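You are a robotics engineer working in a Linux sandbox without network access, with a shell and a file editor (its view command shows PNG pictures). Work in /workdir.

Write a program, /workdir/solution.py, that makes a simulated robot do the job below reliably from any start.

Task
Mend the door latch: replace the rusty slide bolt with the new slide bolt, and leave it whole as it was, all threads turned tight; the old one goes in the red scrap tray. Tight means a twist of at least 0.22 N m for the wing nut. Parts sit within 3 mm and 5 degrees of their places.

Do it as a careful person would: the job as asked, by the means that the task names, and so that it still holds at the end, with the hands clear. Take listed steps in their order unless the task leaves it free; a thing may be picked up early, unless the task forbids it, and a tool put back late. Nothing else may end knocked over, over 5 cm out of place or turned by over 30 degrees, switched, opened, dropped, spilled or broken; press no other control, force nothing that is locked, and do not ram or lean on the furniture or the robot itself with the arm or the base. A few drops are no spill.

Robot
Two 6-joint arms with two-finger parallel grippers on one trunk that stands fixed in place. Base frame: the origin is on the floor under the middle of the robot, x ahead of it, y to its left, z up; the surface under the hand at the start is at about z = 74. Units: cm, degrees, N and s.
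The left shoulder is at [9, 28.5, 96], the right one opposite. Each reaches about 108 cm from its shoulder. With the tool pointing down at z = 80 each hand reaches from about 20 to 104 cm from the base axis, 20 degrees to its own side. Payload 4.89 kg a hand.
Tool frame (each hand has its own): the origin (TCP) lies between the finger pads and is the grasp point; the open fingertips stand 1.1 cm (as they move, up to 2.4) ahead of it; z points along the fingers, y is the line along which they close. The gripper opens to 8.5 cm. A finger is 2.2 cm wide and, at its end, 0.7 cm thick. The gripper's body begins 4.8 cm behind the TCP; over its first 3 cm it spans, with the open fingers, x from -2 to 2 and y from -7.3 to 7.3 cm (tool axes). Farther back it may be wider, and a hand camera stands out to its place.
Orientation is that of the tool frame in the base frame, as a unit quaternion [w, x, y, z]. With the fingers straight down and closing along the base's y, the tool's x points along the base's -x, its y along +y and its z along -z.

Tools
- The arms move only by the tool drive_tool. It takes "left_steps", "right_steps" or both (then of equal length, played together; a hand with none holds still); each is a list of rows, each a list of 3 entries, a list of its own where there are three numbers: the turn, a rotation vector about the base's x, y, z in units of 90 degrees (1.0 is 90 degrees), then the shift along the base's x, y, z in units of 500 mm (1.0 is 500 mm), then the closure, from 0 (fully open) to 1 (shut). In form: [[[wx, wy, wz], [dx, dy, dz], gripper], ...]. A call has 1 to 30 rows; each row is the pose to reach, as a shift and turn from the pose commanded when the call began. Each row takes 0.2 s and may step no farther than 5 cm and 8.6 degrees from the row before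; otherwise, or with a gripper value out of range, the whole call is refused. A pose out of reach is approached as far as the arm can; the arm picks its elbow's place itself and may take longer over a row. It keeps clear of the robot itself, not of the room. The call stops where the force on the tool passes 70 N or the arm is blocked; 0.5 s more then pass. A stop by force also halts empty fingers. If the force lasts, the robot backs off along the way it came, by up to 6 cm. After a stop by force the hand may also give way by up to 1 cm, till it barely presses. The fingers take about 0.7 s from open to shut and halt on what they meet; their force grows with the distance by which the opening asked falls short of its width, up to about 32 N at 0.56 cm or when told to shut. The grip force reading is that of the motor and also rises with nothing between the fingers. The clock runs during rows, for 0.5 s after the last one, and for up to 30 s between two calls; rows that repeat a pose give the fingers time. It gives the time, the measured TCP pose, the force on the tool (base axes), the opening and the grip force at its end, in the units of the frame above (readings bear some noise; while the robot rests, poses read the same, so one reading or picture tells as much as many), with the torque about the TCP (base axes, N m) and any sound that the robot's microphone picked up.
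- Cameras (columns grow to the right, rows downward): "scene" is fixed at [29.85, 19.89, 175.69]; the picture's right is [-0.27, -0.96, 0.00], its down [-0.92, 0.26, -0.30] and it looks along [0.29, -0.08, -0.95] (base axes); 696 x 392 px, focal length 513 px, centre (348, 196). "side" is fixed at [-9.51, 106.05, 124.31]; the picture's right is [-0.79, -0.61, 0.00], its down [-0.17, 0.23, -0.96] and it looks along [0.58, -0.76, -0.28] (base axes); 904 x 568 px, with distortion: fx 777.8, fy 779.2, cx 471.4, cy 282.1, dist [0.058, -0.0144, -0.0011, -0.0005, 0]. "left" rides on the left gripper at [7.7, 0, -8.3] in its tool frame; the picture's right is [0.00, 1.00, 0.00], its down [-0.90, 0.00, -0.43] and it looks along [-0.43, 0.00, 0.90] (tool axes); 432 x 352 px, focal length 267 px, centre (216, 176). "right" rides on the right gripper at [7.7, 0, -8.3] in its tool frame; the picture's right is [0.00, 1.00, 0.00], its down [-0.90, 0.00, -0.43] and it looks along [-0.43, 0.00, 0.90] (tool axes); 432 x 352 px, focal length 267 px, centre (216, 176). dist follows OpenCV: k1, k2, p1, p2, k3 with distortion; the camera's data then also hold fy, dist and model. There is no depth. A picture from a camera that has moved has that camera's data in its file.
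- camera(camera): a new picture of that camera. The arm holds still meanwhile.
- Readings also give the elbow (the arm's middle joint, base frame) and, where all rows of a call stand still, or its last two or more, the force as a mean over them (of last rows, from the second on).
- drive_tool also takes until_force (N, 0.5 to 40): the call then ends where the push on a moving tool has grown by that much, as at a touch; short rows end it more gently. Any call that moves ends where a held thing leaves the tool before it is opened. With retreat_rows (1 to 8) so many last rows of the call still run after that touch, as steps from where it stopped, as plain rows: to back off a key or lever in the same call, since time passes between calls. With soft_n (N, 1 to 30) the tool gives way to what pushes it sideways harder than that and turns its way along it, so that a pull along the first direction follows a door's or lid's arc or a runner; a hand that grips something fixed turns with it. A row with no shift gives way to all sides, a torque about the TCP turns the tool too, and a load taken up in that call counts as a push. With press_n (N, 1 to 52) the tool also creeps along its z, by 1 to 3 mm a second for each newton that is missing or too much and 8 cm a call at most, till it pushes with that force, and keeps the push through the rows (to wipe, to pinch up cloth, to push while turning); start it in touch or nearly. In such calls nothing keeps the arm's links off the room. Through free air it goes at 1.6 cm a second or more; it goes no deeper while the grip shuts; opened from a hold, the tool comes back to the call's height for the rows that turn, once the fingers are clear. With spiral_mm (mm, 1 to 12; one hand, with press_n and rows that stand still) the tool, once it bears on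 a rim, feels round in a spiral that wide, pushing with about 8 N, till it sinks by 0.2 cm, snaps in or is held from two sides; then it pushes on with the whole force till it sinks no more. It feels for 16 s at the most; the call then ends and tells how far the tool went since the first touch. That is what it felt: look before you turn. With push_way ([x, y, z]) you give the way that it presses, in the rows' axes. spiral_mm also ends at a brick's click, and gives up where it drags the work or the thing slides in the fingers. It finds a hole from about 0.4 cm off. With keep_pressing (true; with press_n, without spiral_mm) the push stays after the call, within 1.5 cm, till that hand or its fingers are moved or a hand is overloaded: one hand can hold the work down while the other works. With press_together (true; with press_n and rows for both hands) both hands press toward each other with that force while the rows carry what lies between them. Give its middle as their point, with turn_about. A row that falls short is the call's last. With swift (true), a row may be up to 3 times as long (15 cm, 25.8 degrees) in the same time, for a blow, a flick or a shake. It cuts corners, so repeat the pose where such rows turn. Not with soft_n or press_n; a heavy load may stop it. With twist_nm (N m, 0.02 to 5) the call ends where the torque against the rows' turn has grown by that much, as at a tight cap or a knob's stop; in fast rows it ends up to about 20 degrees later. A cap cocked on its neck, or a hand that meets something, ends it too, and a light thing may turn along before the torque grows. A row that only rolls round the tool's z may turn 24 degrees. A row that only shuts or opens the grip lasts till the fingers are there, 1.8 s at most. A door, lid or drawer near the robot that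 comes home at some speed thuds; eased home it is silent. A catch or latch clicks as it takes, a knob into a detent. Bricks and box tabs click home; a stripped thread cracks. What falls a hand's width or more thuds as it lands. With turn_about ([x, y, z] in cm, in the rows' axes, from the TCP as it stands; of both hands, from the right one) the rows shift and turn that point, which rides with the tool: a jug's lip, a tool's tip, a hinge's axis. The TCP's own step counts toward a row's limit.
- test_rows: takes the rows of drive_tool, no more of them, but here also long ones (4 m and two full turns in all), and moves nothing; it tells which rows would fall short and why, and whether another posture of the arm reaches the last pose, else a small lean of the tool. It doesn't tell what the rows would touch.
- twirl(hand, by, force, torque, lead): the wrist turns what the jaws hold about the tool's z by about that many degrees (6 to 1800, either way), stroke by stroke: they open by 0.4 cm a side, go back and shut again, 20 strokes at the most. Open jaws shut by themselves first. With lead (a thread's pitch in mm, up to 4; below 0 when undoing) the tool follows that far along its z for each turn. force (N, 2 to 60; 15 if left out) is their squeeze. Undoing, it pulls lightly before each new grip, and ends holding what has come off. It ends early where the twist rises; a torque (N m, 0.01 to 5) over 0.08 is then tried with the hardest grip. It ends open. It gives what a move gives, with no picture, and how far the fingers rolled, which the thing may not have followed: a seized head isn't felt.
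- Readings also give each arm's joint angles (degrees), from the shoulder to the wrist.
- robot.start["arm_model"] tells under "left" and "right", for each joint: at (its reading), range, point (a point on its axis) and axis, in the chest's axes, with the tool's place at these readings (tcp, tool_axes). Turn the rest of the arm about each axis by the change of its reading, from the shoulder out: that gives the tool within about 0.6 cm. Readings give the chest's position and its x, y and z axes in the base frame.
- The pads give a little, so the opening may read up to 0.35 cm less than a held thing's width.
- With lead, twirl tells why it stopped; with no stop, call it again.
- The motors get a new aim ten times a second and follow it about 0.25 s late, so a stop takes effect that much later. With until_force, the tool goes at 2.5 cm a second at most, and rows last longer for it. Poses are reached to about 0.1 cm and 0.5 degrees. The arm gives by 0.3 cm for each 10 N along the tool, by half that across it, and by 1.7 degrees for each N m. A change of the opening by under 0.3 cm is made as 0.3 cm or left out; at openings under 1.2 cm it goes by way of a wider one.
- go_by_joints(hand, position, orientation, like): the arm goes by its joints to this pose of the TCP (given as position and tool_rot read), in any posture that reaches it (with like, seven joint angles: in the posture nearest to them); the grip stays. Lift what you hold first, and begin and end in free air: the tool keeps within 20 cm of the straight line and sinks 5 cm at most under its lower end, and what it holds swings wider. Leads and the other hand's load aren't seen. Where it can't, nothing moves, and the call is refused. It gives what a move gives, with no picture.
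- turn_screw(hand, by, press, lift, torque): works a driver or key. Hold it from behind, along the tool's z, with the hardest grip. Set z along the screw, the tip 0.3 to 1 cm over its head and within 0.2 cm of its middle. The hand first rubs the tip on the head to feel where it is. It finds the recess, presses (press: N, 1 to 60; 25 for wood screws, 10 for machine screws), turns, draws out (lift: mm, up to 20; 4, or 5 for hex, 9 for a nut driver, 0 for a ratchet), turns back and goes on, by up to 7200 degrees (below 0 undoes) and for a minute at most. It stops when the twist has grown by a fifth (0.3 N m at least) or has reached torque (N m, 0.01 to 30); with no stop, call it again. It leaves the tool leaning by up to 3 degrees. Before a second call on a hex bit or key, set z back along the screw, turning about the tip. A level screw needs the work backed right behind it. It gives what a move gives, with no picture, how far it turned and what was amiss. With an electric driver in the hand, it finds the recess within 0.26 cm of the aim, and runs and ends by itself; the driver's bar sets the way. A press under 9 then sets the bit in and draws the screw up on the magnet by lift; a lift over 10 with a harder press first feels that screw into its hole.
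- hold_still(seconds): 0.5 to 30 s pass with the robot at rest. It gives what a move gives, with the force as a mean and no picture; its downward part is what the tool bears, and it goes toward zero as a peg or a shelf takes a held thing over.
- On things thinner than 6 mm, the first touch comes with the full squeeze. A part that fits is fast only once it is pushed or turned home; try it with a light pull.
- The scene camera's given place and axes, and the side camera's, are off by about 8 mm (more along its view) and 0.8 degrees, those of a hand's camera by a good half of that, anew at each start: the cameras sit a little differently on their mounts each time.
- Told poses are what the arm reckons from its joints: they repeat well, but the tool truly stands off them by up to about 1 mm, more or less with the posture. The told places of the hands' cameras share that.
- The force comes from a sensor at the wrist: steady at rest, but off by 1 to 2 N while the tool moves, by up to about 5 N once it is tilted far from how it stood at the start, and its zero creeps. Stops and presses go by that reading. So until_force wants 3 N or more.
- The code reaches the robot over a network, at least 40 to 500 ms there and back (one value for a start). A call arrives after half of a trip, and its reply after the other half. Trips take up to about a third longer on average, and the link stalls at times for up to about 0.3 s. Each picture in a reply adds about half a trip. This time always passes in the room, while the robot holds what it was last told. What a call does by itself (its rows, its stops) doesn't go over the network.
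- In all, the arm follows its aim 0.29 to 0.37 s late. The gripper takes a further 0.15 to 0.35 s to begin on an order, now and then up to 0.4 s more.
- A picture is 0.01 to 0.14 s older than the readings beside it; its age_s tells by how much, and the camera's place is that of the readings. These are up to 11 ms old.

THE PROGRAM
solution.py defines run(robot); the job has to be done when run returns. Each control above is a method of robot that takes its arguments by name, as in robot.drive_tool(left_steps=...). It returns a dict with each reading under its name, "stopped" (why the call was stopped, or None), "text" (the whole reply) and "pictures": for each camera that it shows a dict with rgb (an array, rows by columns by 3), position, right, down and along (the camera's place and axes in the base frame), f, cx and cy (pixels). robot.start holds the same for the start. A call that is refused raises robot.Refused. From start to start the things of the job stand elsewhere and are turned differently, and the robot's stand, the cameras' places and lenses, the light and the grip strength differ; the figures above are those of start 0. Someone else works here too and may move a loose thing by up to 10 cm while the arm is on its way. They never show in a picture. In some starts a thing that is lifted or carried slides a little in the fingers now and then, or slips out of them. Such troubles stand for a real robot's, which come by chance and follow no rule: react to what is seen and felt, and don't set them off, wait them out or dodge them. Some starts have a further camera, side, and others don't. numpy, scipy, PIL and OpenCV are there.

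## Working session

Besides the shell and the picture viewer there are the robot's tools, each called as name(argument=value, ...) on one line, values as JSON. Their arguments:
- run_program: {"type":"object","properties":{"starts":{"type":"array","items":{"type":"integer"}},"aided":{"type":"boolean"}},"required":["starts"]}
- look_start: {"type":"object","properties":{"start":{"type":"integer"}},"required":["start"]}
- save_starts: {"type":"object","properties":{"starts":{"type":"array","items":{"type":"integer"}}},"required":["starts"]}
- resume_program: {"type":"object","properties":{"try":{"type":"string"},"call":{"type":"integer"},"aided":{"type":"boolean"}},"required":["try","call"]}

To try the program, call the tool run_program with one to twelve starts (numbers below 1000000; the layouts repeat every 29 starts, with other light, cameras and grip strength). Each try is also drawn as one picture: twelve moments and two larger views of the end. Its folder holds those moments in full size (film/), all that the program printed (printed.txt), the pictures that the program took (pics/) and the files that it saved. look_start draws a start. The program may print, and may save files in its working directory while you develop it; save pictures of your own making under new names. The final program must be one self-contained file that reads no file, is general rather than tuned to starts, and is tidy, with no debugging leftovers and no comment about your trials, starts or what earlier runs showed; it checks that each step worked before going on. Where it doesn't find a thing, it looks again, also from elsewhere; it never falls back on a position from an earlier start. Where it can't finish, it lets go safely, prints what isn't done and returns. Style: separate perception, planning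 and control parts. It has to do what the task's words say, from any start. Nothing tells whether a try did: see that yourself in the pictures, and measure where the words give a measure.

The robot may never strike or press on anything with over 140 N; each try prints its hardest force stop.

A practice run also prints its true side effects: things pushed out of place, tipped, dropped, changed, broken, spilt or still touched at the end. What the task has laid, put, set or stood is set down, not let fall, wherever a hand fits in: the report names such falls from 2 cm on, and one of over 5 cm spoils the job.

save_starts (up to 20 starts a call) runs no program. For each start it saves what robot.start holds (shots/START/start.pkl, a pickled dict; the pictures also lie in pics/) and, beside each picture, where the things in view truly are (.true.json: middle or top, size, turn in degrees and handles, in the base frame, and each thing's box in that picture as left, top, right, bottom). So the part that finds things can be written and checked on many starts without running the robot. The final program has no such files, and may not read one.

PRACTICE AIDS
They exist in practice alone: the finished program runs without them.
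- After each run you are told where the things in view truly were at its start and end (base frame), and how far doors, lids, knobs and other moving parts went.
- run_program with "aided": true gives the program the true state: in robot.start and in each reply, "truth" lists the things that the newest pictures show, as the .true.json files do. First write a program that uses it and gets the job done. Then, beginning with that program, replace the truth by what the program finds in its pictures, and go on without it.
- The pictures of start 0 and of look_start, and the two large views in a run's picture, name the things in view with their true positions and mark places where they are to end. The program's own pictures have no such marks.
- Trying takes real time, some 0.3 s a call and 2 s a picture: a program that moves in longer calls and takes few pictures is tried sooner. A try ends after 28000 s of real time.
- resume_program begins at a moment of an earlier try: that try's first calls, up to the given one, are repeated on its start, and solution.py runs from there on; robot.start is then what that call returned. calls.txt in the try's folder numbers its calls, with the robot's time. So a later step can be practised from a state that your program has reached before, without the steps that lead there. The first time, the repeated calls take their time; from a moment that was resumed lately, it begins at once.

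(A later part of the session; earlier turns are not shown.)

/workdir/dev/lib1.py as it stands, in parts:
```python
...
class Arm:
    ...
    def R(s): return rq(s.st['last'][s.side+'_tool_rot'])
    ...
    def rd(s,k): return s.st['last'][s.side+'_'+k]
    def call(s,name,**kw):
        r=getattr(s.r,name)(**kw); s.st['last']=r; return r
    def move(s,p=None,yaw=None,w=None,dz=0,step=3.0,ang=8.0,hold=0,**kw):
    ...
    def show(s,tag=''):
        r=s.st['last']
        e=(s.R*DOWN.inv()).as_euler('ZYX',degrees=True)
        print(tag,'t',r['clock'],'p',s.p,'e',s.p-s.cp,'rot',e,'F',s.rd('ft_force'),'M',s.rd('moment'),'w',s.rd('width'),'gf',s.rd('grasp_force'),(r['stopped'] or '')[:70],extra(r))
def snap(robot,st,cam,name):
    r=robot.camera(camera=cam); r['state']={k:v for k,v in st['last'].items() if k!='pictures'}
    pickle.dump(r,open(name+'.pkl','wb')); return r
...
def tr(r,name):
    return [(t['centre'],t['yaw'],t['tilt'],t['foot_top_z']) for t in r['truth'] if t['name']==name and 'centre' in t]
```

run_program(starts=[0,1,5], aided=true)

```text
start 0: the program ran to its end; ended at 39 s after 24 calls; force stops 0; side effects: none; picture: runs/009_start0/film.png
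truly, at the start (base frame, cm): new slide bolt middle [57.8, 30.5, 76.0], turned -159.0 degrees; latch cover middle [69.5, 10.0, 78.7], turned -90.0 degrees; wing nut middle [65.1, 10.0, 78.8], turned -90.0 degrees; wing nut middle [73.9, 10.0, 78.8], turned -90.0 degrees; rusty slide bolt middle [69.5, 10.8, 78.6], turned -90.0 degrees; red scrap tray top [70.5, -17.5, 74.4], turned -90.0 degrees; red scrap tray middle [70.5, -17.5, 75.5], turned -90.0 degrees
truly, at the end (base frame, cm): new slide bolt middle [57.8, 30.5, 76.0], turned -159.0 degrees; latch cover middle [69.5, 10.0, 78.7], turned -90.0 degrees; wing nut middle [65.1, 10.0, 78.8], turned -145.0 degrees; wing nut middle [73.9, 10.0, 78.8], turned -90.0 degrees; rusty slide bolt middle [69.5, 10.8, 78.6], turned -90.0 degrees; red scrap tray top [70.5, -17.5, 74.4], turned -90.0 degrees; leaflet middle [92.7, 14.8, 87.3], turned -93.0 degrees; red scrap tray middle [70.5, -17.5, 75.5], turned -90.0 degrees
04, -0.03] w 3.04 gf 0.1  
 t 6.4 p [65.08  9.97 80.42] e [-0.02 -0.03  0.02] rot [90.   -0.24 -0.08] F [0.5, 0.0, 0.2] M [-0.02, 0.07, -0.03] w 3.04 gf 0.0  
grip t 8.0 p [65.05  9.98 80.41] e [-0.05 -0.02  0.01] rot [90.   -0.08 -0.08] F [-1.3, 0.2, 0.4] M [-0.02, 0.04, -0.03] w 1.68 gf 31.8  
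85 t 10.2 p [65.05  9.98 80.41] e [-0.05 -0.02  0.01] rot [85.22 -0.16  0.01] F [0.2, 0.2, 0.5] M [-0.04, 0.05, 0.04] w 1.68 gf 32.1  
80 t 12.0 p [65.05  9.98 80.41] e [-0.05 -0.02  0.01] rot [80.34 -0.16  0.01] F [-0.6, 0.3, 1.6] M [-0.02, -0.01, 0.0] w 1.68 gf 31.8  
75 t 13.8 p [65.05  9.97 80.41] e [-0.05 -0.03  0.01] rot [75.21 -0.16  0.02] F [0.7, 0.6, 0.4] M [-0.1, 0.11, -0.02] w 1.63 gf 31.4  
[([65.1, 10.0, 78.8], -91.0, 0, [77.7, 79.8]), ([73.9, 10.0, 78.8], -90.0, 0, [77.7, 79.8])]
70 t 16.0 p [65.04  9.97 80.41] e [-0.06 -0.03  0.01] rot [69.89 -0.09 -0.07] F [0.0, 0.1, 0.8] M [-0.01, 0.03, -0.04] w 1.6 gf 31.9  
60 t 18.2 p [65.04  9.98 80.4 ] e [-0.06 -0.02  0.  ] rot [60.1  -0.1  -0.06] F [0.6, 0.1, 0.3] M [-0.03, 0.09, 0.1] w 1.6 gf 31.9  
50 t 20.4 p [65.04  9.99 80.4 ] e [-0.06 -0.01  0.  ] rot [50.41 -0.1  -0.05] F [0.7, 0.6, 0.6] M [-0.04, 0.07, 0.19] w 1.6 gf 31.8  
45 t 22.3 p [65.05 10.   80.4 ] e [-0.05  0.    0.  ] rot [45.54 -0.11 -0.04] F [1.5, 0.6, 0.7] M [0.14, 0.2, 0.24] w 1.6 gf 32.1  
40 t 24.1 p [65.05 10.   80.4 ] e [-0.05  0.    0.  ] rot [40.6  -0.11 -0.04] F [1.4, -1.0, 0.9] M [0.26, 0.06, 0.24] w 1.63 gf 31.0  
[([65.1, 10.0, 78.8], -111.0, 0, [77.7, 79.8]), ([73.9, 10.0, 78.8], -90.0, 0, [77.7, 79.8])]
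35 t 26.3 p [65.05 10.01 80.4 ] e [-0.05  0.01  0.  ] rot [35.75 -0.04  0.11] F [0.6, -0.6, 0.7] M [0.22, 0.06, 0.31] w 1.63 gf 31.8  
30 t 28.1 p [65.06 10.01 80.4 ] e [-0.04  0.01  0.  ] rot [30.85 -0.03  0.11] F [1.4, -0.9, 0.8] M [-0.2, 0.19, 0.47] w 1.63 gf 31.5  
25 t 29.9 p [65.06 10.01 80.4 ] e [-0.04  0.01  0.  ] rot [26.24  0.    0.  ] F [0.3, -1.5, 0.7] M [0.06, -0.04, 0.49] w 1.68 gf 31.9  
20 t 31.8 p [65.06 10.01 80.4 ] e [-0.04  0.01  0.  ] rot [21.2  0.   0. ] F [0.0, 0.7, 1.6] M [0.19, -0.09, 0.75] w 1.72 gf 31.7  
10 t 34.0 p [65.06 10.01 80.4 ] e [-0.04  0.01  0.  ] rot [11.59  0.11  0.01] F [-0.9, -0.1, 2.0] M [-0.32, 0.29, 0.86] w 1.77 gf 31.2  
0 t 36.2 p [65.07 10.02 80.4 ] e [-0.03  0.02  0.  ] rot [ 1.83  0.23 -0.11] F [-0.8, -0.5, 1.7] M [0.07, -0.02, 1.05] w 1.84 gf 31.4  
[([65.1, 10.0, 78.8], -145.0, 0, [77.7, 79.8]), ([73.9, 10.0, 78.8], -90.0, 0, [77.7, 79.8])]
real 96.84560489654541
end 19:17:14

start 1: the program ran to its end; ended at 46 s after 24 calls; force stops 0; side effects: none; picture: runs/009_start1/film.png
truly, at the start (base frame, cm): new slide bolt middle [73.1, 25.3, 76.0], turned -78.0 degrees; latch cover middle [74.5, -5.0, 78.7], turned -90.0 degrees; wing nut middle [70.1, -5.0, 78.8], turned -90.0 degrees; wing nut middle [78.9, -5.0, 78.8], turned -90.0 degrees; rusty slide bolt middle [74.5, -4.2, 78.6], turned -90.0 degrees; red scrap tray top [75.5, -32.5, 74.4], turned -90.0 degrees; red scrap tray middle [75.5, -32.5, 75.5], turned -90.0 degrees
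truly, at the end (base frame, cm): new slide bolt middle [73.1, 25.3, 76.0], turned -78.0 degrees; latch cover middle [74.5, -5.0, 78.7], turned -90.0 degrees; wing nut middle [70.1, -5.0, 78.8], turned -146.0 degrees; wing nut middle [78.9, -5.0, 78.8], turned -90.0 degrees; rusty slide bolt middle [74.5, -4.2, 78.6], turned -90.0 degrees; leaflet middle [96.9, -1.7, 87.3], turned -89.0 degrees; red scrap tray middle [75.5, -32.5, 75.5], turned -90.0 degrees
0.1, 0.1] M [0.02, -0.08, 0.0] w 3.0 gf 0.1  
 t 6.8 p [70.09 -4.97 80.41] e [-0.01  0.03  0.01] rot [89.92 -0.16  0.16] F [-0.1, -0.6, -0.8] M [0.09, 0.0, 0.0] w 3.0 gf 0.0  
grip t 8.7 p [70.11 -4.97 80.43] e [0.01 0.03 0.03] rot [89.92 -0.24  0.08] F [1.5, -0.8, -0.1] M [0.11, -0.01, -0.01] w 1.66 gf 32.1  
85 t 11.6 p [70.11 -4.96 80.43] e [0.01 0.04 0.03] rot [85.06 -0.24  0.09] F [-0.8, 0.3, -0.2] M [-0.04, -0.04, 0.08] w 1.66 gf 31.9  
80 t 13.8 p [70.11 -4.96 80.43] e [0.01 0.04 0.03] rot [80.18 -0.24  0.1 ] F [-0.3, 0.6, -0.3] M [0.02, -0.12, 0.06] w 1.66 gf 31.4  
75 t 15.9 p [70.11 -4.96 80.43] e [0.01 0.04 0.03] rot [75.21 -0.23  0.11] F [-0.3, 0.0, -0.1] M [0.03, -0.05, 0.04] w 1.66 gf 31.6  
[([70.1, -5.0, 78.8], -94.0, 0, [77.7, 79.8]), ([78.9, -5.0, 78.8], -90.0, 0, [77.7, 79.8])]
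70 t 18.7 p [70.11 -4.96 80.43] e [0.01 0.04 0.03] rot [70.05 -0.23  0.12] F [0.2, -0.4, -0.1] M [0.12, -0.07, -0.01] w 1.63 gf 31.7  
60 t 21.1 p [70.11 -4.95 80.42] e [0.01 0.05 0.02] rot [60.26 -0.31  0.08] F [-0.8, 0.3, 0.3] M [-0.03, -0.06, 0.08] w 1.55 gf 31.6  
50 t 23.7 p [70.11 -4.95 80.42] e [0.01 0.05 0.02] rot [50.41  0.05 -0.1 ] F [-0.8, -0.1, -0.4] M [0.15, -0.03, 0.15] w 1.59 gf 31.6  
45 t 25.7 p [70.11 -4.96 80.42] e [0.01 0.04 0.02] rot [45.65  0.04 -0.11] F [-0.5, 0.8, -0.4] M [0.03, -0.02, 0.24] w 1.59 gf 31.7  
40 t 27.8 p [70.11 -4.95 80.42] e [0.01 0.05 0.02] rot [40.49  0.15 -0.07] F [-0.8, 1.1, 0.5] M [0.13, -0.02, 0.26] w 1.63 gf 32.2  
[([70.1, -5.0, 78.8], -111.0, 0, [77.7, 79.8]), ([78.9, -5.0, 78.8], -90.0, 0, [77.7, 79.8])]
35 t 30.7 p [70.11 -4.95 80.42] e [0.01 0.05 0.02] rot [35.64  0.14 -0.07] F [-0.6, 0.4, 0.7] M [-0.02, 0.1, 0.39] w 1.63 gf 31.6  
30 t 32.8 p [70.11 -4.95 80.42] e [0.01 0.05 0.02] rot [31.1   0.25 -0.05] F [-2.8, -1.1, 1.2] M [0.12, -0.21, 0.44] w 1.63 gf 31.8  
25 t 35.0 p [70.11 -4.95 80.42] e [0.01 0.05 0.02] rot [26.13  0.14 -0.09] F [0.2, 0.7, -0.4] M [-0.43, 0.05, 0.56] w 1.66 gf 32.0  
20 t 37.1 p [70.11 -4.95 80.42] e [0.01 0.05 0.02] rot [21.32  0.25 -0.07] F [0.9, 1.4, -0.1] M [0.12, -0.24, 0.73] w 1.66 gf 31.8  
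10 t 39.5 p [70.11 -4.96 80.41] e [0.01 0.04 0.01] rot [11.59  0.24 -0.09] F [1.4, 1.4, 0.0] M [-0.14, -0.13, 0.88] w 1.7 gf 32.2  
0 t 42.0 p [70.12 -4.95 80.41] e [0.02 0.05 0.01] rot [ 1.95  0.23 -0.11] F [0.1, -1.2, 0.6] M [0.33, -0.34, 1.08] w 1.81 gf 32.1  
[([70.1, -5.0, 78.8], -145.0, 0, [77.7, 79.8]), ([78.9, -5.0, 78.8], -90.0, 0, [77.7, 79.8])]
real 110.40004014968872
end 19:17:29

start 5: the program ran to its end; ended at 43 s after 24 calls; force stops 0; side effects: none; picture: runs/009_start5/film.png
truly, at the start (base frame, cm): new slide bolt middle [57.1, -6.9, 76.0], turned -45.0 degrees; latch cover middle [74.5, -10.0, 78.7], turned -90.0 degrees; wing nut middle [70.1, -10.0, 78.8], turned -90.0 degrees; wing nut middle [78.9, -10.0, 78.8], turned -90.0 degrees; rusty slide bolt middle [74.5, -9.2, 78.6], turned -90.0 degrees; red scrap tray top [75.5, -37.5, 74.4], turned -90.0 degrees; red scrap tray middle [75.5, -37.5, 75.5], turned -90.0 degrees
truly, at the end (base frame, cm): new slide bolt middle [57.1, -6.9, 76.0], turned -45.0 degrees; latch cover middle [74.5, -10.0, 78.7], turned -90.0 degrees; wing nut middle [70.1, -10.0, 78.8], turned -143.0 degrees; wing nut middle [78.9, -10.0, 78.8], turned -90.0 degrees; rusty slide bolt middle [74.5, -9.2, 78.6], turned -90.0 degrees; red scrap tray top [75.5, -37.5, 74.4], turned -90.0 degrees; red scrap tray middle [75.5, -37.5, 75.5], turned -90.0 degrees; leaflet middle [100.7, -6.5, 87.3], turned -94.0 degrees
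f 0.0  
 t 6.9 p [70.09 -9.95 80.43] e [-0.01  0.05  0.03] rot [90.   -0.16  0.  ] F [-0.2, 0.8, 0.2] M [-0.12, -0.03, 0.02] w 2.97 gf 0.1  
grip t 8.7 p [70.07 -9.95 80.43] e [-0.03  0.05  0.03] rot [90.   -0.08  0.08] F [-1.5, 0.3, -0.2] M [-0.03, 0.0, 0.02] w 1.68 gf 26.8  
85 t 11.2 p [70.07 -9.96 80.42] e [-0.03  0.04  0.02] rot [85.06 -0.08  0.08] F [-0.8, 0.4, 0.7] M [-0.1, -0.04, 0.06] w 1.68 gf 27.1  
80 t 13.1 p [70.07 -9.96 80.42] e [-0.03  0.04  0.02] rot [80.18 -0.07  0.09] F [1.1, 0.9, -0.7] M [-0.1, 0.04, 0.03] w 1.68 gf 27.2  
75 t 15.1 p [70.07 -9.96 80.42] e [-0.03  0.04  0.02] rot [74.79 -0.07  0.09] F [-0.6, 0.3, 0.4] M [-0.11, -0.03, -0.01] w 1.65 gf 26.9  
[([70.1, -10.0, 78.8], -90.0, 0, [77.7, 79.8]), ([78.9, -10.0, 78.8], -90.0, 0, [77.7, 79.8])]
70 t 17.6 p [70.07 -9.96 80.42] e [-0.03  0.04  0.02] rot [70.05 -0.07  0.09] F [-1.3, 0.0, 0.3] M [-0.04, -0.12, 0.0] w 1.6 gf 27.2  
60 t 20.0 p [70.07 -9.95 80.42] e [-0.03  0.05  0.02] rot [60.26 -0.06  0.1 ] F [0.2, 0.8, -0.3] M [-0.02, 0.09, 0.1] w 1.6 gf 26.9  
50 t 22.4 p [70.07 -9.95 80.42] e [-0.03  0.05  0.02] rot [50.31 -0.1  -0.05] F [0.2, 0.6, 0.1] M [0.03, 0.07, 0.19] w 1.6 gf 27.0  
45 t 24.4 p [70.07 -9.96 80.42] e [-0.03  0.04  0.02] rot [45.54 -0.15  0.06] F [0.5, 0.9, -0.4] M [-0.19, -0.06, 0.33] w 1.65 gf 26.8  
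40 t 26.4 p [70.07 -9.96 80.42] e [-0.03  0.04  0.02] rot [40.6  -0.11 -0.04] F [-0.5, -0.9, 1.3] M [0.16, 0.12, 0.27] w 1.65 gf 26.6  
[([70.1, -10.0, 78.8], -110.0, 0, [77.7, 79.8]), ([78.9, -10.0, 78.8], -90.0, 0, [77.7, 79.8])]
35 t 28.8 p [70.07 -9.95 80.41] e [-0.03  0.05  0.01] rot [35.89 -0.11 -0.04] F [-0.9, -0.4, 0.4] M [0.02, -0.07, 0.46] w 1.65 gf 26.6  
30 t 30.8 p [70.07 -9.95 80.41] e [-0.03  0.05  0.01] rot [30.96 -0.11 -0.03] F [-0.4, 0.3, -0.2] M [0.12, -0.15, 0.5] w 1.68 gf 27.1  
25 t 32.8 p [70.06 -9.95 80.41] e [-0.04  0.05  0.01] rot [26.02 -0.11 -0.03] F [0.8, 0.6, -0.4] M [-0.36, 0.1, 0.61] w 1.68 gf 26.9  
20 t 34.8 p [70.07 -9.95 80.41] e [-0.03  0.05  0.01] rot [21.32 -0.11 -0.02] F [-0.1, -0.5, 1.1] M [-0.32, 0.21, 0.69] w 1.71 gf 27.4  
10 t 37.2 p [70.07 -9.95 80.41] e [-0.03  0.05  0.01] rot [11.59  0.01 -0.11] F [-1.5, -1.2, 0.9] M [0.25, -0.25, 0.92] w 1.76 gf 27.0  
0 t 39.6 p [70.1  -9.92 80.4 ] e [0.   0.08 0.  ] rot [ 1.72  0.   -0.23] F [-0.1, 0.0, 1.1] M [-0.16, 0.11, 0.93] w 1.96 gf 26.8  
[([70.1, -10.0, 78.8], -142.0, 0, [77.7, 79.8]), ([78.9, -10.0, 78.8], -90.0, 0, [77.7, 79.8])]
real 102.36871242523193
end 19:17:21
```

```bash
cd /workdir; for r in runs/009* runs/010* runs/011*; do echo $r; cat $r/printed.txt | cut -c1-220 | sed 's/p \[.*\] e/e/'; done
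```

```text
runs/009_start0
start 19:15:32
 t 5.0 e [-0.06 -0.07  0.  ] rot [90.16 -0.32 -0.16] F [0.4, 0.6, 0.7] M [-0.12, 0.04, -0.03] w 3.04 gf 0.1  
 t 6.4 e [-0.02 -0.03  0.02] rot [90.   -0.24 -0.08] F [0.5, 0.0, 0.2] M [-0.02, 0.07, -0.03] w 3.04 gf 0.0  
grip t 8.0 e [-0.05 -0.02  0.01] rot [90.   -0.08 -0.08] F [-1.3, 0.2, 0.4] M [-0.02, 0.04, -0.03] w 1.68 gf 31.8  
85 t 10.2 e [-0.05 -0.02  0.01] rot [85.22 -0.16  0.01] F [0.2, 0.2, 0.5] M [-0.04, 0.05, 0.04] w 1.68 gf 32.1  
80 t 12.0 e [-0.05 -0.02  0.01] rot [80.34 -0.16  0.01] F [-0.6, 0.3, 1.6] M [-0.02, -0.01, 0.0] w 1.68 gf 31.8  
75 t 13.8 e [-0.05 -0.03  0.01] rot [75.21 -0.16  0.02] F [0.7, 0.6, 0.4] M [-0.1, 0.11, -0.02] w 1.63 gf 31.4  
[([65.1, 10.0, 78.8], -91.0, 0, [77.7, 79.8]), ([73.9, 10.0, 78.8], -90.0, 0, [77.7, 79.8])]
70 t 16.0 e [-0.06 -0.03  0.01] rot [69.89 -0.09 -0.07] F [0.0, 0.1, 0.8] M [-0.01, 0.03, -0.04] w 1.6 gf 31.9  
60 t 18.2 e [-0.06 -0.02  0.  ] rot [60.1  -0.1  -0.06] F [0.6, 0.1, 0.3] M [-0.03, 0.09, 0.1] w 1.6 gf 31.9  
50 t 20.4 e [-0.06 -0.01  0.  ] rot [50.41 -0.1  -0.05] F [0.7, 0.6, 0.6] M [-0.04, 0.07, 0.19] w 1.6 gf 31.8  
45 t 22.3 e [-0.05  0.    0.  ] rot [45.54 -0.11 -0.04] F [1.5, 0.6, 0.7] M [0.14, 0.2, 0.24] w 1.6 gf 32.1  
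40 t 24.1 e [-0.05  0.    0.  ] rot [40.6  -0.11 -0.04] F [1.4, -1.0, 0.9] M [0.26, 0.06, 0.24] w 1.63 gf 31.0  
[([65.1, 10.0, 78.8], -111.0, 0, [77.7, 79.8]), ([73.9, 10.0, 78.8], -90.0, 0, [77.7, 79.8])]
35 t 26.3 e [-0.05  0.01  0.  ] rot [35.75 -0.04  0.11] F [0.6, -0.6, 0.7] M [0.22, 0.06, 0.31] w 1.63 gf 31.8  
30 t 28.1 e [-0.04  0.01  0.  ] rot [30.85 -0.03  0.11] F [1.4, -0.9, 0.8] M [-0.2, 0.19, 0.47] w 1.63 gf 31.5  
25 t 29.9 e [-0.04  0.01  0.  ] rot [26.24  0.    0.  ] F [0.3, -1.5, 0.7] M [0.06, -0.04, 0.49] w 1.68 gf 31.9  
20 t 31.8 e [-0.04  0.01  0.  ] rot [21.2  0.   0. ] F [0.0, 0.7, 1.6] M [0.19, -0.09, 0.75] w 1.72 gf 31.7  
10 t 34.0 e [-0.04  0.01  0.  ] rot [11.59  0.11  0.01] F [-0.9, -0.1, 2.0] M [-0.32, 0.29, 0.86] w 1.77 gf 31.2  
0 t 36.2 e [-0.03  0.02  0.  ] rot [ 1.83  0.23 -0.11] F [-0.8, -0.5, 1.7] M [0.07, -0.02, 1.05] w 1.84 gf 31.4  
[([65.1, 10.0, 78.8], -145.0, 0, [77.7, 79.8]), ([73.9, 10.0, 78.8], -90.0, 0, [77.7, 79.8])]
real 96.84560489654541
end 19:17:14
runs/009_start1
start 19:15:33
 t 5.0 e [-0.06  0.09 -0.04] rot [90.16 -0.16  0.32] F [-0.5, -0.1, 0.1] M [0.02, -0.08, 0.0] w 3.0 gf 0.1  
 t 6.8 e [-0.01  0.03  0.01] rot [89.92 -0.16  0.16] F [-0.1, -0.6, -0.8] M [0.09, 0.0, 0.0] w 3.0 gf 0.0  
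grip t 8.7 e [0.01 0.03 0.03] rot [89.92 -0.24  0.08] F [1.5, -0.8, -0.1] M [0.11, -0.01, -0.01] w 1.66 gf 32.1  
85 t 11.6 e [0.01 0.04 0.03] rot [85.06 -0.24  0.09] F [-0.8, 0.3, -0.2] M [-0.04, -0.04, 0.08] w 1.66 gf 31.9  
80 t 13.8 e [0.01 0.04 0.03] rot [80.18 -0.24  0.1 ] F [-0.3, 0.6, -0.3] M [0.02, -0.12, 0.06] w 1.66 gf 31.4  
75 t 15.9 e [0.01 0.04 0.03] rot [75.21 -0.23  0.11] F [-0.3, 0.0, -0.1] M [0.03, -0.05, 0.04] w 1.66 gf 31.6  
[([70.1, -5.0, 78.8], -94.0, 0, [77.7, 79.8]), ([78.9, -5.0, 78.8], -90.0, 0, [77.7, 79.8])]
70 t 18.7 e [0.01 0.04 0.03] rot [70.05 -0.23  0.12] F [0.2, -0.4, -0.1] M [0.12, -0.07, -0.01] w 1.63 gf 31.7  
60 t 21.1 e [0.01 0.05 0.02] rot [60.26 -0.31  0.08] F [-0.8, 0.3, 0.3] M [-0.03, -0.06, 0.08] w 1.55 gf 31.6  
50 t 23.7 e [0.01 0.05 0.02] rot [50.41  0.05 -0.1 ] F [-0.8, -0.1, -0.4] M [0.15, -0.03, 0.15] w 1.59 gf 31.6  
45 t 25.7 e [0.01 0.04 0.02] rot [45.65  0.04 -0.11] F [-0.5, 0.8, -0.4] M [0.03, -0.02, 0.24] w 1.59 gf 31.7  
40 t 27.8 e [0.01 0.05 0.02] rot [40.49  0.15 -0.07] F [-0.8, 1.1, 0.5] M [0.13, -0.02, 0.26] w 1.63 gf 32.2  
[([70.1, -5.0, 78.8], -111.0, 0, [77.7, 79.8]), ([78.9, -5.0, 78.8], -90.0, 0, [77.7, 79.8])]
35 t 30.7 e [0.01 0.05 0.02] rot [35.64  0.14 -0.07] F [-0.6, 0.4, 0.7] M [-0.02, 0.1, 0.39] w 1.63 gf 31.6  
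30 t 32.8 e [0.01 0.05 0.02] rot [31.1   0.25 -0.05] F [-2.8, -1.1, 1.2] M [0.12, -0.21, 0.44] w 1.63 gf 31.8  
25 t 35.0 e [0.01 0.05 0.02] rot [26.13  0.14 -0.09] F [0.2, 0.7, -0.4] M [-0.43, 0.05, 0.56] w 1.66 gf 32.0  
20 t 37.1 e [0.01 0.05 0.02] rot [21.32  0.25 -0.07] F [0.9, 1.4, -0.1] M [0.12, -0.24, 0.73] w 1.66 gf 31.8  
10 t 39.5 e [0.01 0.04 0.01] rot [11.59  0.24 -0.09] F [1.4, 1.4, 0.0] M [-0.14, -0.13, 0.88] w 1.7 gf 32.2  
0 t 42.0 e [0.02 0.05 0.01] rot [ 1.95  0.23 -0.11] F [0.1, -1.2, 0.6] M [0.33, -0.34, 1.08] w 1.81 gf 32.1  
[([70.1, -5.0, 78.8], -145.0, 0, [77.7, 79.8]), ([78.9, -5.0, 78.8], -90.0, 0, [77.7, 79.8])]
real 110.40004014968872
end 19:17:29
runs/009_start5
start 19:15:33
 t 5.3 e [ 0.03  0.1  -0.01] rot [90.16  0.   -0.16] F [-0.3, 0.5, -0.2] M [-0.08, -0.07, 0.01] w 2.97 gf 0.0  
 t 6.9 e [-0.01  0.05  0.03] rot [90.   -0.16  0.  ] F [-0.2, 0.8, 0.2] M [-0.12, -0.03, 0.02] w 2.97 gf 0.1  
grip t 8.7 e [-0.03  0.05  0.03] rot [90.   -0.08  0.08] F [-1.5, 0.3, -0.2] M [-0.03, 0.0, 0.02] w 1.68 gf 26.8  
85 t 11.2 e [-0.03  0.04  0.02] rot [85.06 -0.08  0.08] F [-0.8, 0.4, 0.7] M [-0.1, -0.04, 0.06] w 1.68 gf 27.1  
80 t 13.1 e [-0.03  0.04  0.02] rot [80.18 -0.07  0.09] F [1.1, 0.9, -0.7] M [-0.1, 0.04, 0.03] w 1.68 gf 27.2  
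75 t 15.1 e [-0.03  0.04  0.02] rot [74.79 -0.07  0.09] F [-0.6, 0.3, 0.4] M [-0.11, -0.03, -0.01] w 1.65 gf 26.9  
[([70.1, -10.0, 78.8], -90.0, 0, [77.7, 79.8]), ([78.9, -10.0, 78.8], -90.0, 0, [77.7, 79.8])]
70 t 17.6 e [-0.03  0.04  0.02] rot [70.05 -0.07  0.09] F [-1.3, 0.0, 0.3] M [-0.04, -0.12, 0.0] w 1.6 gf 27.2  
60 t 20.0 e [-0.03  0.05  0.02] rot [60.26 -0.06  0.1 ] F [0.2, 0.8, -0.3] M [-0.02, 0.09, 0.1] w 1.6 gf 26.9  
50 t 22.4 e [-0.03  0.05  0.02] rot [50.31 -0.1  -0.05] F [0.2, 0.6, 0.1] M [0.03, 0.07, 0.19] w 1.6 gf 27.0  
45 t 24.4 e [-0.03  0.04  0.02] rot [45.54 -0.15  0.06] F [0.5, 0.9, -0.4] M [-0.19, -0.06, 0.33] w 1.65 gf 26.8  
40 t 26.4 e [-0.03  0.04  0.02] rot [40.6  -0.11 -0.04] F [-0.5, -0.9, 1.3] M [0.16, 0.12, 0.27] w 1.65 gf 26.6  
[([70.1, -10.0, 78.8], -110.0, 0, [77.7, 79.8]), ([78.9, -10.0, 78.8], -90.0, 0, [77.7, 79.8])]
35 t 28.8 e [-0.03  0.05  0.01] rot [35.89 -0.11 -0.04] F [-0.9, -0.4, 0.4] M [0.02, -0.07, 0.46] w 1.65 gf 26.6  
30 t 30.8 e [-0.03  0.05  0.01] rot [30.96 -0.11 -0.03] F [-0.4, 0.3, -0.2] M [0.12, -0.15, 0.5] w 1.68 gf 27.1  
25 t 32.8 e [-0.04  0.05  0.01] rot [26.02 -0.11 -0.03] F [0.8, 0.6, -0.4] M [-0.36, 0.1, 0.61] w 1.68 gf 26.9  
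20 t 34.8 e [-0.03  0.05  0.01] rot [21.32 -0.11 -0.02] F [-0.1, -0.5, 1.1] M [-0.32, 0.21, 0.69] w 1.71 gf 27.4  
10 t 37.2 e [-0.03  0.05  0.01] rot [11.59  0.01 -0.11] F [-1.5, -1.2, 0.9] M [0.25, -0.25, 0.92] w 1.76 gf 27.0  
0 t 39.6 e [0.   0.08 0.  ] rot [ 1.72  0.   -0.23] F [-0.1, 0.0, 1.1] M [-0.16, 0.11, 0.93] w 1.96 gf 26.8  
[([70.1, -10.0, 78.8], -142.0, 0, [77.7, 79.8]), ([78.9, -10.0, 78.8], -90.0, 0, [77.7, 79.8])]
real 102.36871242523193
end 19:17:21
runs/010*
runs/011*cat: 'runs/010*/printed.txt': No such file or directory
cat: 'runs/011*/printed.txt': No such file or directory
```

```bash
cd /workdir; cat > dev/aided1.py <<'E'
def G(w): return float(np.clip(1-w/8.52,0,1))
def play(A,steps,**kw):
    """steps: list of (dz,yaw_abs,width)"""
    rows=[[[0,0,(y-A.cyaw)/90],[0,0,dz/50],G(w)] for dz,y,w in steps]
    r=A.call('drive_tool',**{A.side+'_steps':rows},**kw)
    A.g=G(steps[-1][2])
    if r['stopped']: A.cp[2]=A.p[2]; A.cyaw=A.yaw
    else: A.cp=A.cp+[0,0,steps[-1][0]]; A.cyaw=steps[-1][1]
    return r
def roll(dz,a,b,w):
    n=int(np.ceil(abs(b-a)/23)); return [(dz,a+(b-a)*(i+1)/n,w) for i in range(n)]
def run(robot):
    t0=time.time()
    st={'last':robot.start}
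    K={}
    cnt=[0]
    def shot(cam,name):
        cnt[0]+=1
        r=snap(robot,st,cam,'%02d_%s_%s'%(cnt[0],name,cam[0]))
        for t in r['truth']:
            if 'centre' in t and t['name']!='wing nut': K[t['name']]=t
        return r
    def nutnear(r,p):
        ts=[t for t in r['truth'] if t['name']=='wing nut']
        return min(ts,key=lambda t:np.hypot(t['centre'][0]-p[0],t['centre'][1]-p[1])) if ts else None
    L=Arm(robot,'left',st);R=Arm(robot,'right',st)
    def park(A):
        if A.cp[2]<92: A.move([A.cp[0],A.cp[1],92],step=4.5)
        A.move([42,50 if A.side=='left' else -50,104],0,w=8.52,step=4.5)
    park(L);park(R)
    shot('scene','park');shot('left','park');shot('right','park')
    c=np.array(K['latch cover']['centre']); old=np.array(K['rusty slide bolt']['centre'])
    M=L if c[1]>=0 else R; O=R if M is L else L
    for A in (O,M):
        A.move([c[0],c[1],96],0,step=4.5); A.show('high'); shot(A.side,'high')
        for yaw in (90,-90,0):
            A.move([c[0],c[1],86],yaw,step=4); A.show('cal'); shot(A.side,'cal')
        if A is O: park(A)
    nb=K['new slide bolt']; a=np.radians(nb['yaw']); u=np.array([np.cos(a),np.sin(a)])
    used=[]
    def spot(r):
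        best=None
        for dx in np.arange(-11-r,-32,-1.):
            for dy in np.arange(-26,20,1.):
                p=c[:2]+[dx,dy]; q=p-nb['centre'][:2]; d=np.linalg.norm(q-u*np.clip(q@u,-10,10))
                if d<r+5 or any(np.linalg.norm(p-o)<r+ro+3 for o,ro in used): continue
                if dy-r<-18 and dx+r>-14: continue
                k=np.hypot(dx,dy)
                if best is None or k<best[0]: best=(k,p)
        used.append((best[1],r)); return best[1]
    ps=[spot(3),spot(3)]; pc=spot(8)
    print('spots',ps,pc)
    studs=[c[:2]+[-4.4,0],c[:2]+[4.4,0]]
    def setdown(A,z,tag):
        A.move([A.cp[0],A.cp[1],z+0.6]); A.move(dz=-1.2,step=0.15,until_force=3); A.show(tag)
    for s,p in zip(studs,ps):
        M.move([*s,84],-90,w=3.0); shot(M.side,'overnut')
        M.move([*s,80.4]); 
        for k in range(18):
            z0=0.0 if k==0 else -0.25
            steps=[] if k==0 else [(z0,90,0),(z0,90,4.8),(z0+0.0625,90,4.8)]+roll(z0+0.0625,90,-90,4.8)
            z=0 if k==0 else z0+0.0625
            steps+=[(z,-90,0)]+roll(z,-90,90,0)+[(z+0.25,90,0)]*3
            play(M,steps); M.show('undo%d'%k)
            if k in (0,6): print(tr(shot(M.side,'undo'),'wing nut'))
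            if M.rd('ft_force')[2]>-2 and M.p[2]-M.cp[2]>-0.1: break
        r=shot(M.side,'nutfree'); print(tr(r,'wing nut'),tr(r,'rusty slide bolt'))
        M.move([*s,85]); r=shot(M.side,'nutup')
        M.move([*p,85]); M.move([*p,78.5]); r=shot(M.side,'nutlow'); print(tr(r,'wing nut'))
        setdown(M,76.7,'nutdown'); M.move(w=3.0); M.move([*p,81]);r=shot(M.side,'nutlaid'); print(tr(r,'wing nut')); M.move([*p,85])
    # cover
    k=c[:2]+[0,-3.7]
    M.move([*c[:2],86],0,w=4.4); shot(M.side,'nonuts')
    M.move([*k,84]); M.move([*k,80.3]); M.move(w=0,hold=2); M.show('covergrip'); shot(M.side,'covergrip')
    M.move(dz=4.5,step=0.5,hold=3); M.show('coverup'); r=shot(M.side,'coverup'); print(tr(r,'latch cover'),tr(r,'rusty slide bolt'))
    M.move([pc[0],pc[1]-3.7,M.cp[2]],step=2); r=shot(M.side,'covercarry'); print(tr(r,'latch cover'))
    setdown(M,76.9,'coverdown'); M.move(w=4.4); M.move([*pc,84]); r=shot(M.side,'coverlaid'); print(tr(r,'latch cover'))
    if M is L: park(L)
    # old bolt
    R.move([*c[:2],88],0,w=8.52,step=4.5); shot('right','nocover')
    R.move([*c[:2],86],-90); r=shot('right','nocover'); print(tr(r,'rusty slide bolt'))
    lug=old[:2]+[0,1.2]
    R.move([*lug,84],w=2.5); R.move([*lug,81.0]); R.move(w=0,hold=2); R.show('oldgrip'); shot('right','oldgrip')
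    R.move(dz=4,step=0.7,hold=3); R.show('oldup'); r=shot('right','oldup'); print(tr(r,'rusty slide bolt'))
    tray=np.array(K['red scrap tray']['centre'])
    R.move([tray[0]-1.2,tray[1],85],0,step=2.5); r=shot('right','oldcarry'); print(tr(r,'rusty slide bolt'))
    setdown(R,78.8,'olddown'); R.move(w=2.5); R.move([tray[0],tray[1],92],w=2.5); r=shot('right','oldlaid'); print(tr(r,'rusty slide bolt'))
    park(R)
    L.move([*c[:2],88],0,w=8.52,step=4.5); shot('left','empty')
    L.move([c[0]-3,c[1],84],0); shot('left','empty')
    L.move([*c[:2],84],90); shot('left','empty')
    L.move([*c[:2],84],-90); shot('left','empty')
    L.move([*c[:2],92],0)
    # new bolt
    nb=K['new slide bolt']
    L.move([*nb['centre'][:2],100],0,step=4.5); shot('left','newhigh'); nb=K['new slide bolt']
    for it in range(3):
        yaw=(nb['yaw']+90)%180-90; flip=abs((nb['yaw']-yaw+180)%360-180)>90
        a=np.radians(nb['yaw']); u=np.array([np.cos(a),np.sin(a)]); p=np.array(nb['centre'][:2])-1.2*u
        L.move([*p,86],yaw); shot('left','newlow')
        if K['new slide bolt']['centre']==nb['centre']: break
        print('MOVED',nb,K['new slide bolt']); nb=K['new slide bolt']
    L.move([*p,81],w=2.5); shot('left','newpre'); print(K['new slide bolt'],nb)
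    L.move([*p,78.4]); L.move(w=0,hold=2); L.show('newgrip'); shot('left','newgrip')
    L.move([*p,85],step=1.5,hold=3); L.show('newup'); r=shot('left','newup'); print(tr(r,'new slide bolt'))
    L.move([*lug,85],90 if flip else -90,step=2.5); r=shot('left','newcarry'); print(tr(r,'new slide bolt'))
    L.move([*lug,82.5]); r=shot('left','newover'); print(tr(r,'new slide bolt'))
    L.move([*lug,80.5],step=0.15,until_force=3); L.show('newdown'); r=shot('left','newdown'); print(tr(r,'new slide bolt'))
    L.move(w=2.5); L.move([*c[:2],86]); L.move(yaw=0,w=8.52); r=shot('left','newin'); print(tr(r,'new slide bolt'))
    if M is R: park(L)
    # cover back
    M.move([*pc,86],0,w=8.52,step=4.5); r=shot(M.side,'coverfind'); cv=K['latch cover']; print(cv)
    yaw=cv['yaw']+90; a=np.radians(cv['yaw']); p=np.array(cv['centre'][:2])+3.7*np.array([np.cos(a),np.sin(a)])
    M.move([*p,81],yaw,w=4.4); M.move([*p,76.9]); M.move(w=0,hold=2); M.show('covergrip'); shot(M.side,'covergrip')
    M.move([*p,84.8],step=1.5); M.move([*k,84.8],0,step=2); r=shot(M.side,'coverover'); print(tr(r,'latch cover'))
    M.move([*k,82.3],step=0.3,until_force=3); M.show('covermid'); r=shot(M.side,'covermid'); print(tr(r,'latch cover'))
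    M.move([*k,79.8],step=0.15,until_force=3); M.show('coverdown'); r=shot(M.side,'coverdown'); print(tr(r,'latch cover'))
    M.move(w=4.4); M.move([*c[:2],86]); M.move(w=8.52); r=shot(M.side,'coveron'); print(tr(r,'latch cover'),tr(r,'new slide bolt'))
    for s,p in zip(studs,ps):
        M.move([*p,85],90,w=3.0); M.move([*p,81]); r=shot(M.side,'nutfind'); t=nutnear(r,p); print(t)
        p=t['centre'][:2]; yaw=t['yaw']%180
        M.move([*p,76.7],yaw); M.move(w=0,hold=1); M.show('nutgrip'); shot(M.side,'nutgrip')
        M.move([*p,85]); M.move([*s,85],90); M.move([*s,82.6]); r=shot(M.side,'nutover'); print(tr(r,'wing nut'))
        M.move([*s,80.6],step=0.15,until_force=3); M.show('nuttouch'); r=shot(M.side,'nuttouch'); print(tr(r,'wing nut'))
        M.cp[:2]=M.cp[:2]
        play(M,[(-0.15,90,0)]*2+roll(-0.15,90,-90,0)+[(0.2,-90,0)]*3); M.show('start')
        z0=-0.2
        for k2 in range(18):
            z=z0-0.0625
            play(M,[(z0,-90,0),(z0,-90,4.8),(z,-90,4.8)]+roll(z,-90,90,4.8)+[(z,90,0)]+roll(z,90,-90,0),twist_nm=0.2); M.show('do%d'%k2); z0=0
            if st['last']['stopped']: break
        for k2 in range(14):
            M.move(yaw=M.cyaw-4,ang=2,hold=3); M.show('tight')
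            if M.rd('moment')[2]>0.45: break
        for i in range(2): M.call('hold_still',seconds=0.5); M.show('still')
        r=shot(M.side,'tight'); print(tr(r,'wing nut'),tr(r,'new slide bolt'))
        M.move(w=3.0); M.move([*s,85])
    M.move([*c[:2],86],0,w=8.52); shot(M.side,'end'); park(M); shot('scene','end')
    print('real',time.time()-t0)
E
cat dev/lib1.py dev/aided1.py > solution.py
```

```text
(no output)
```

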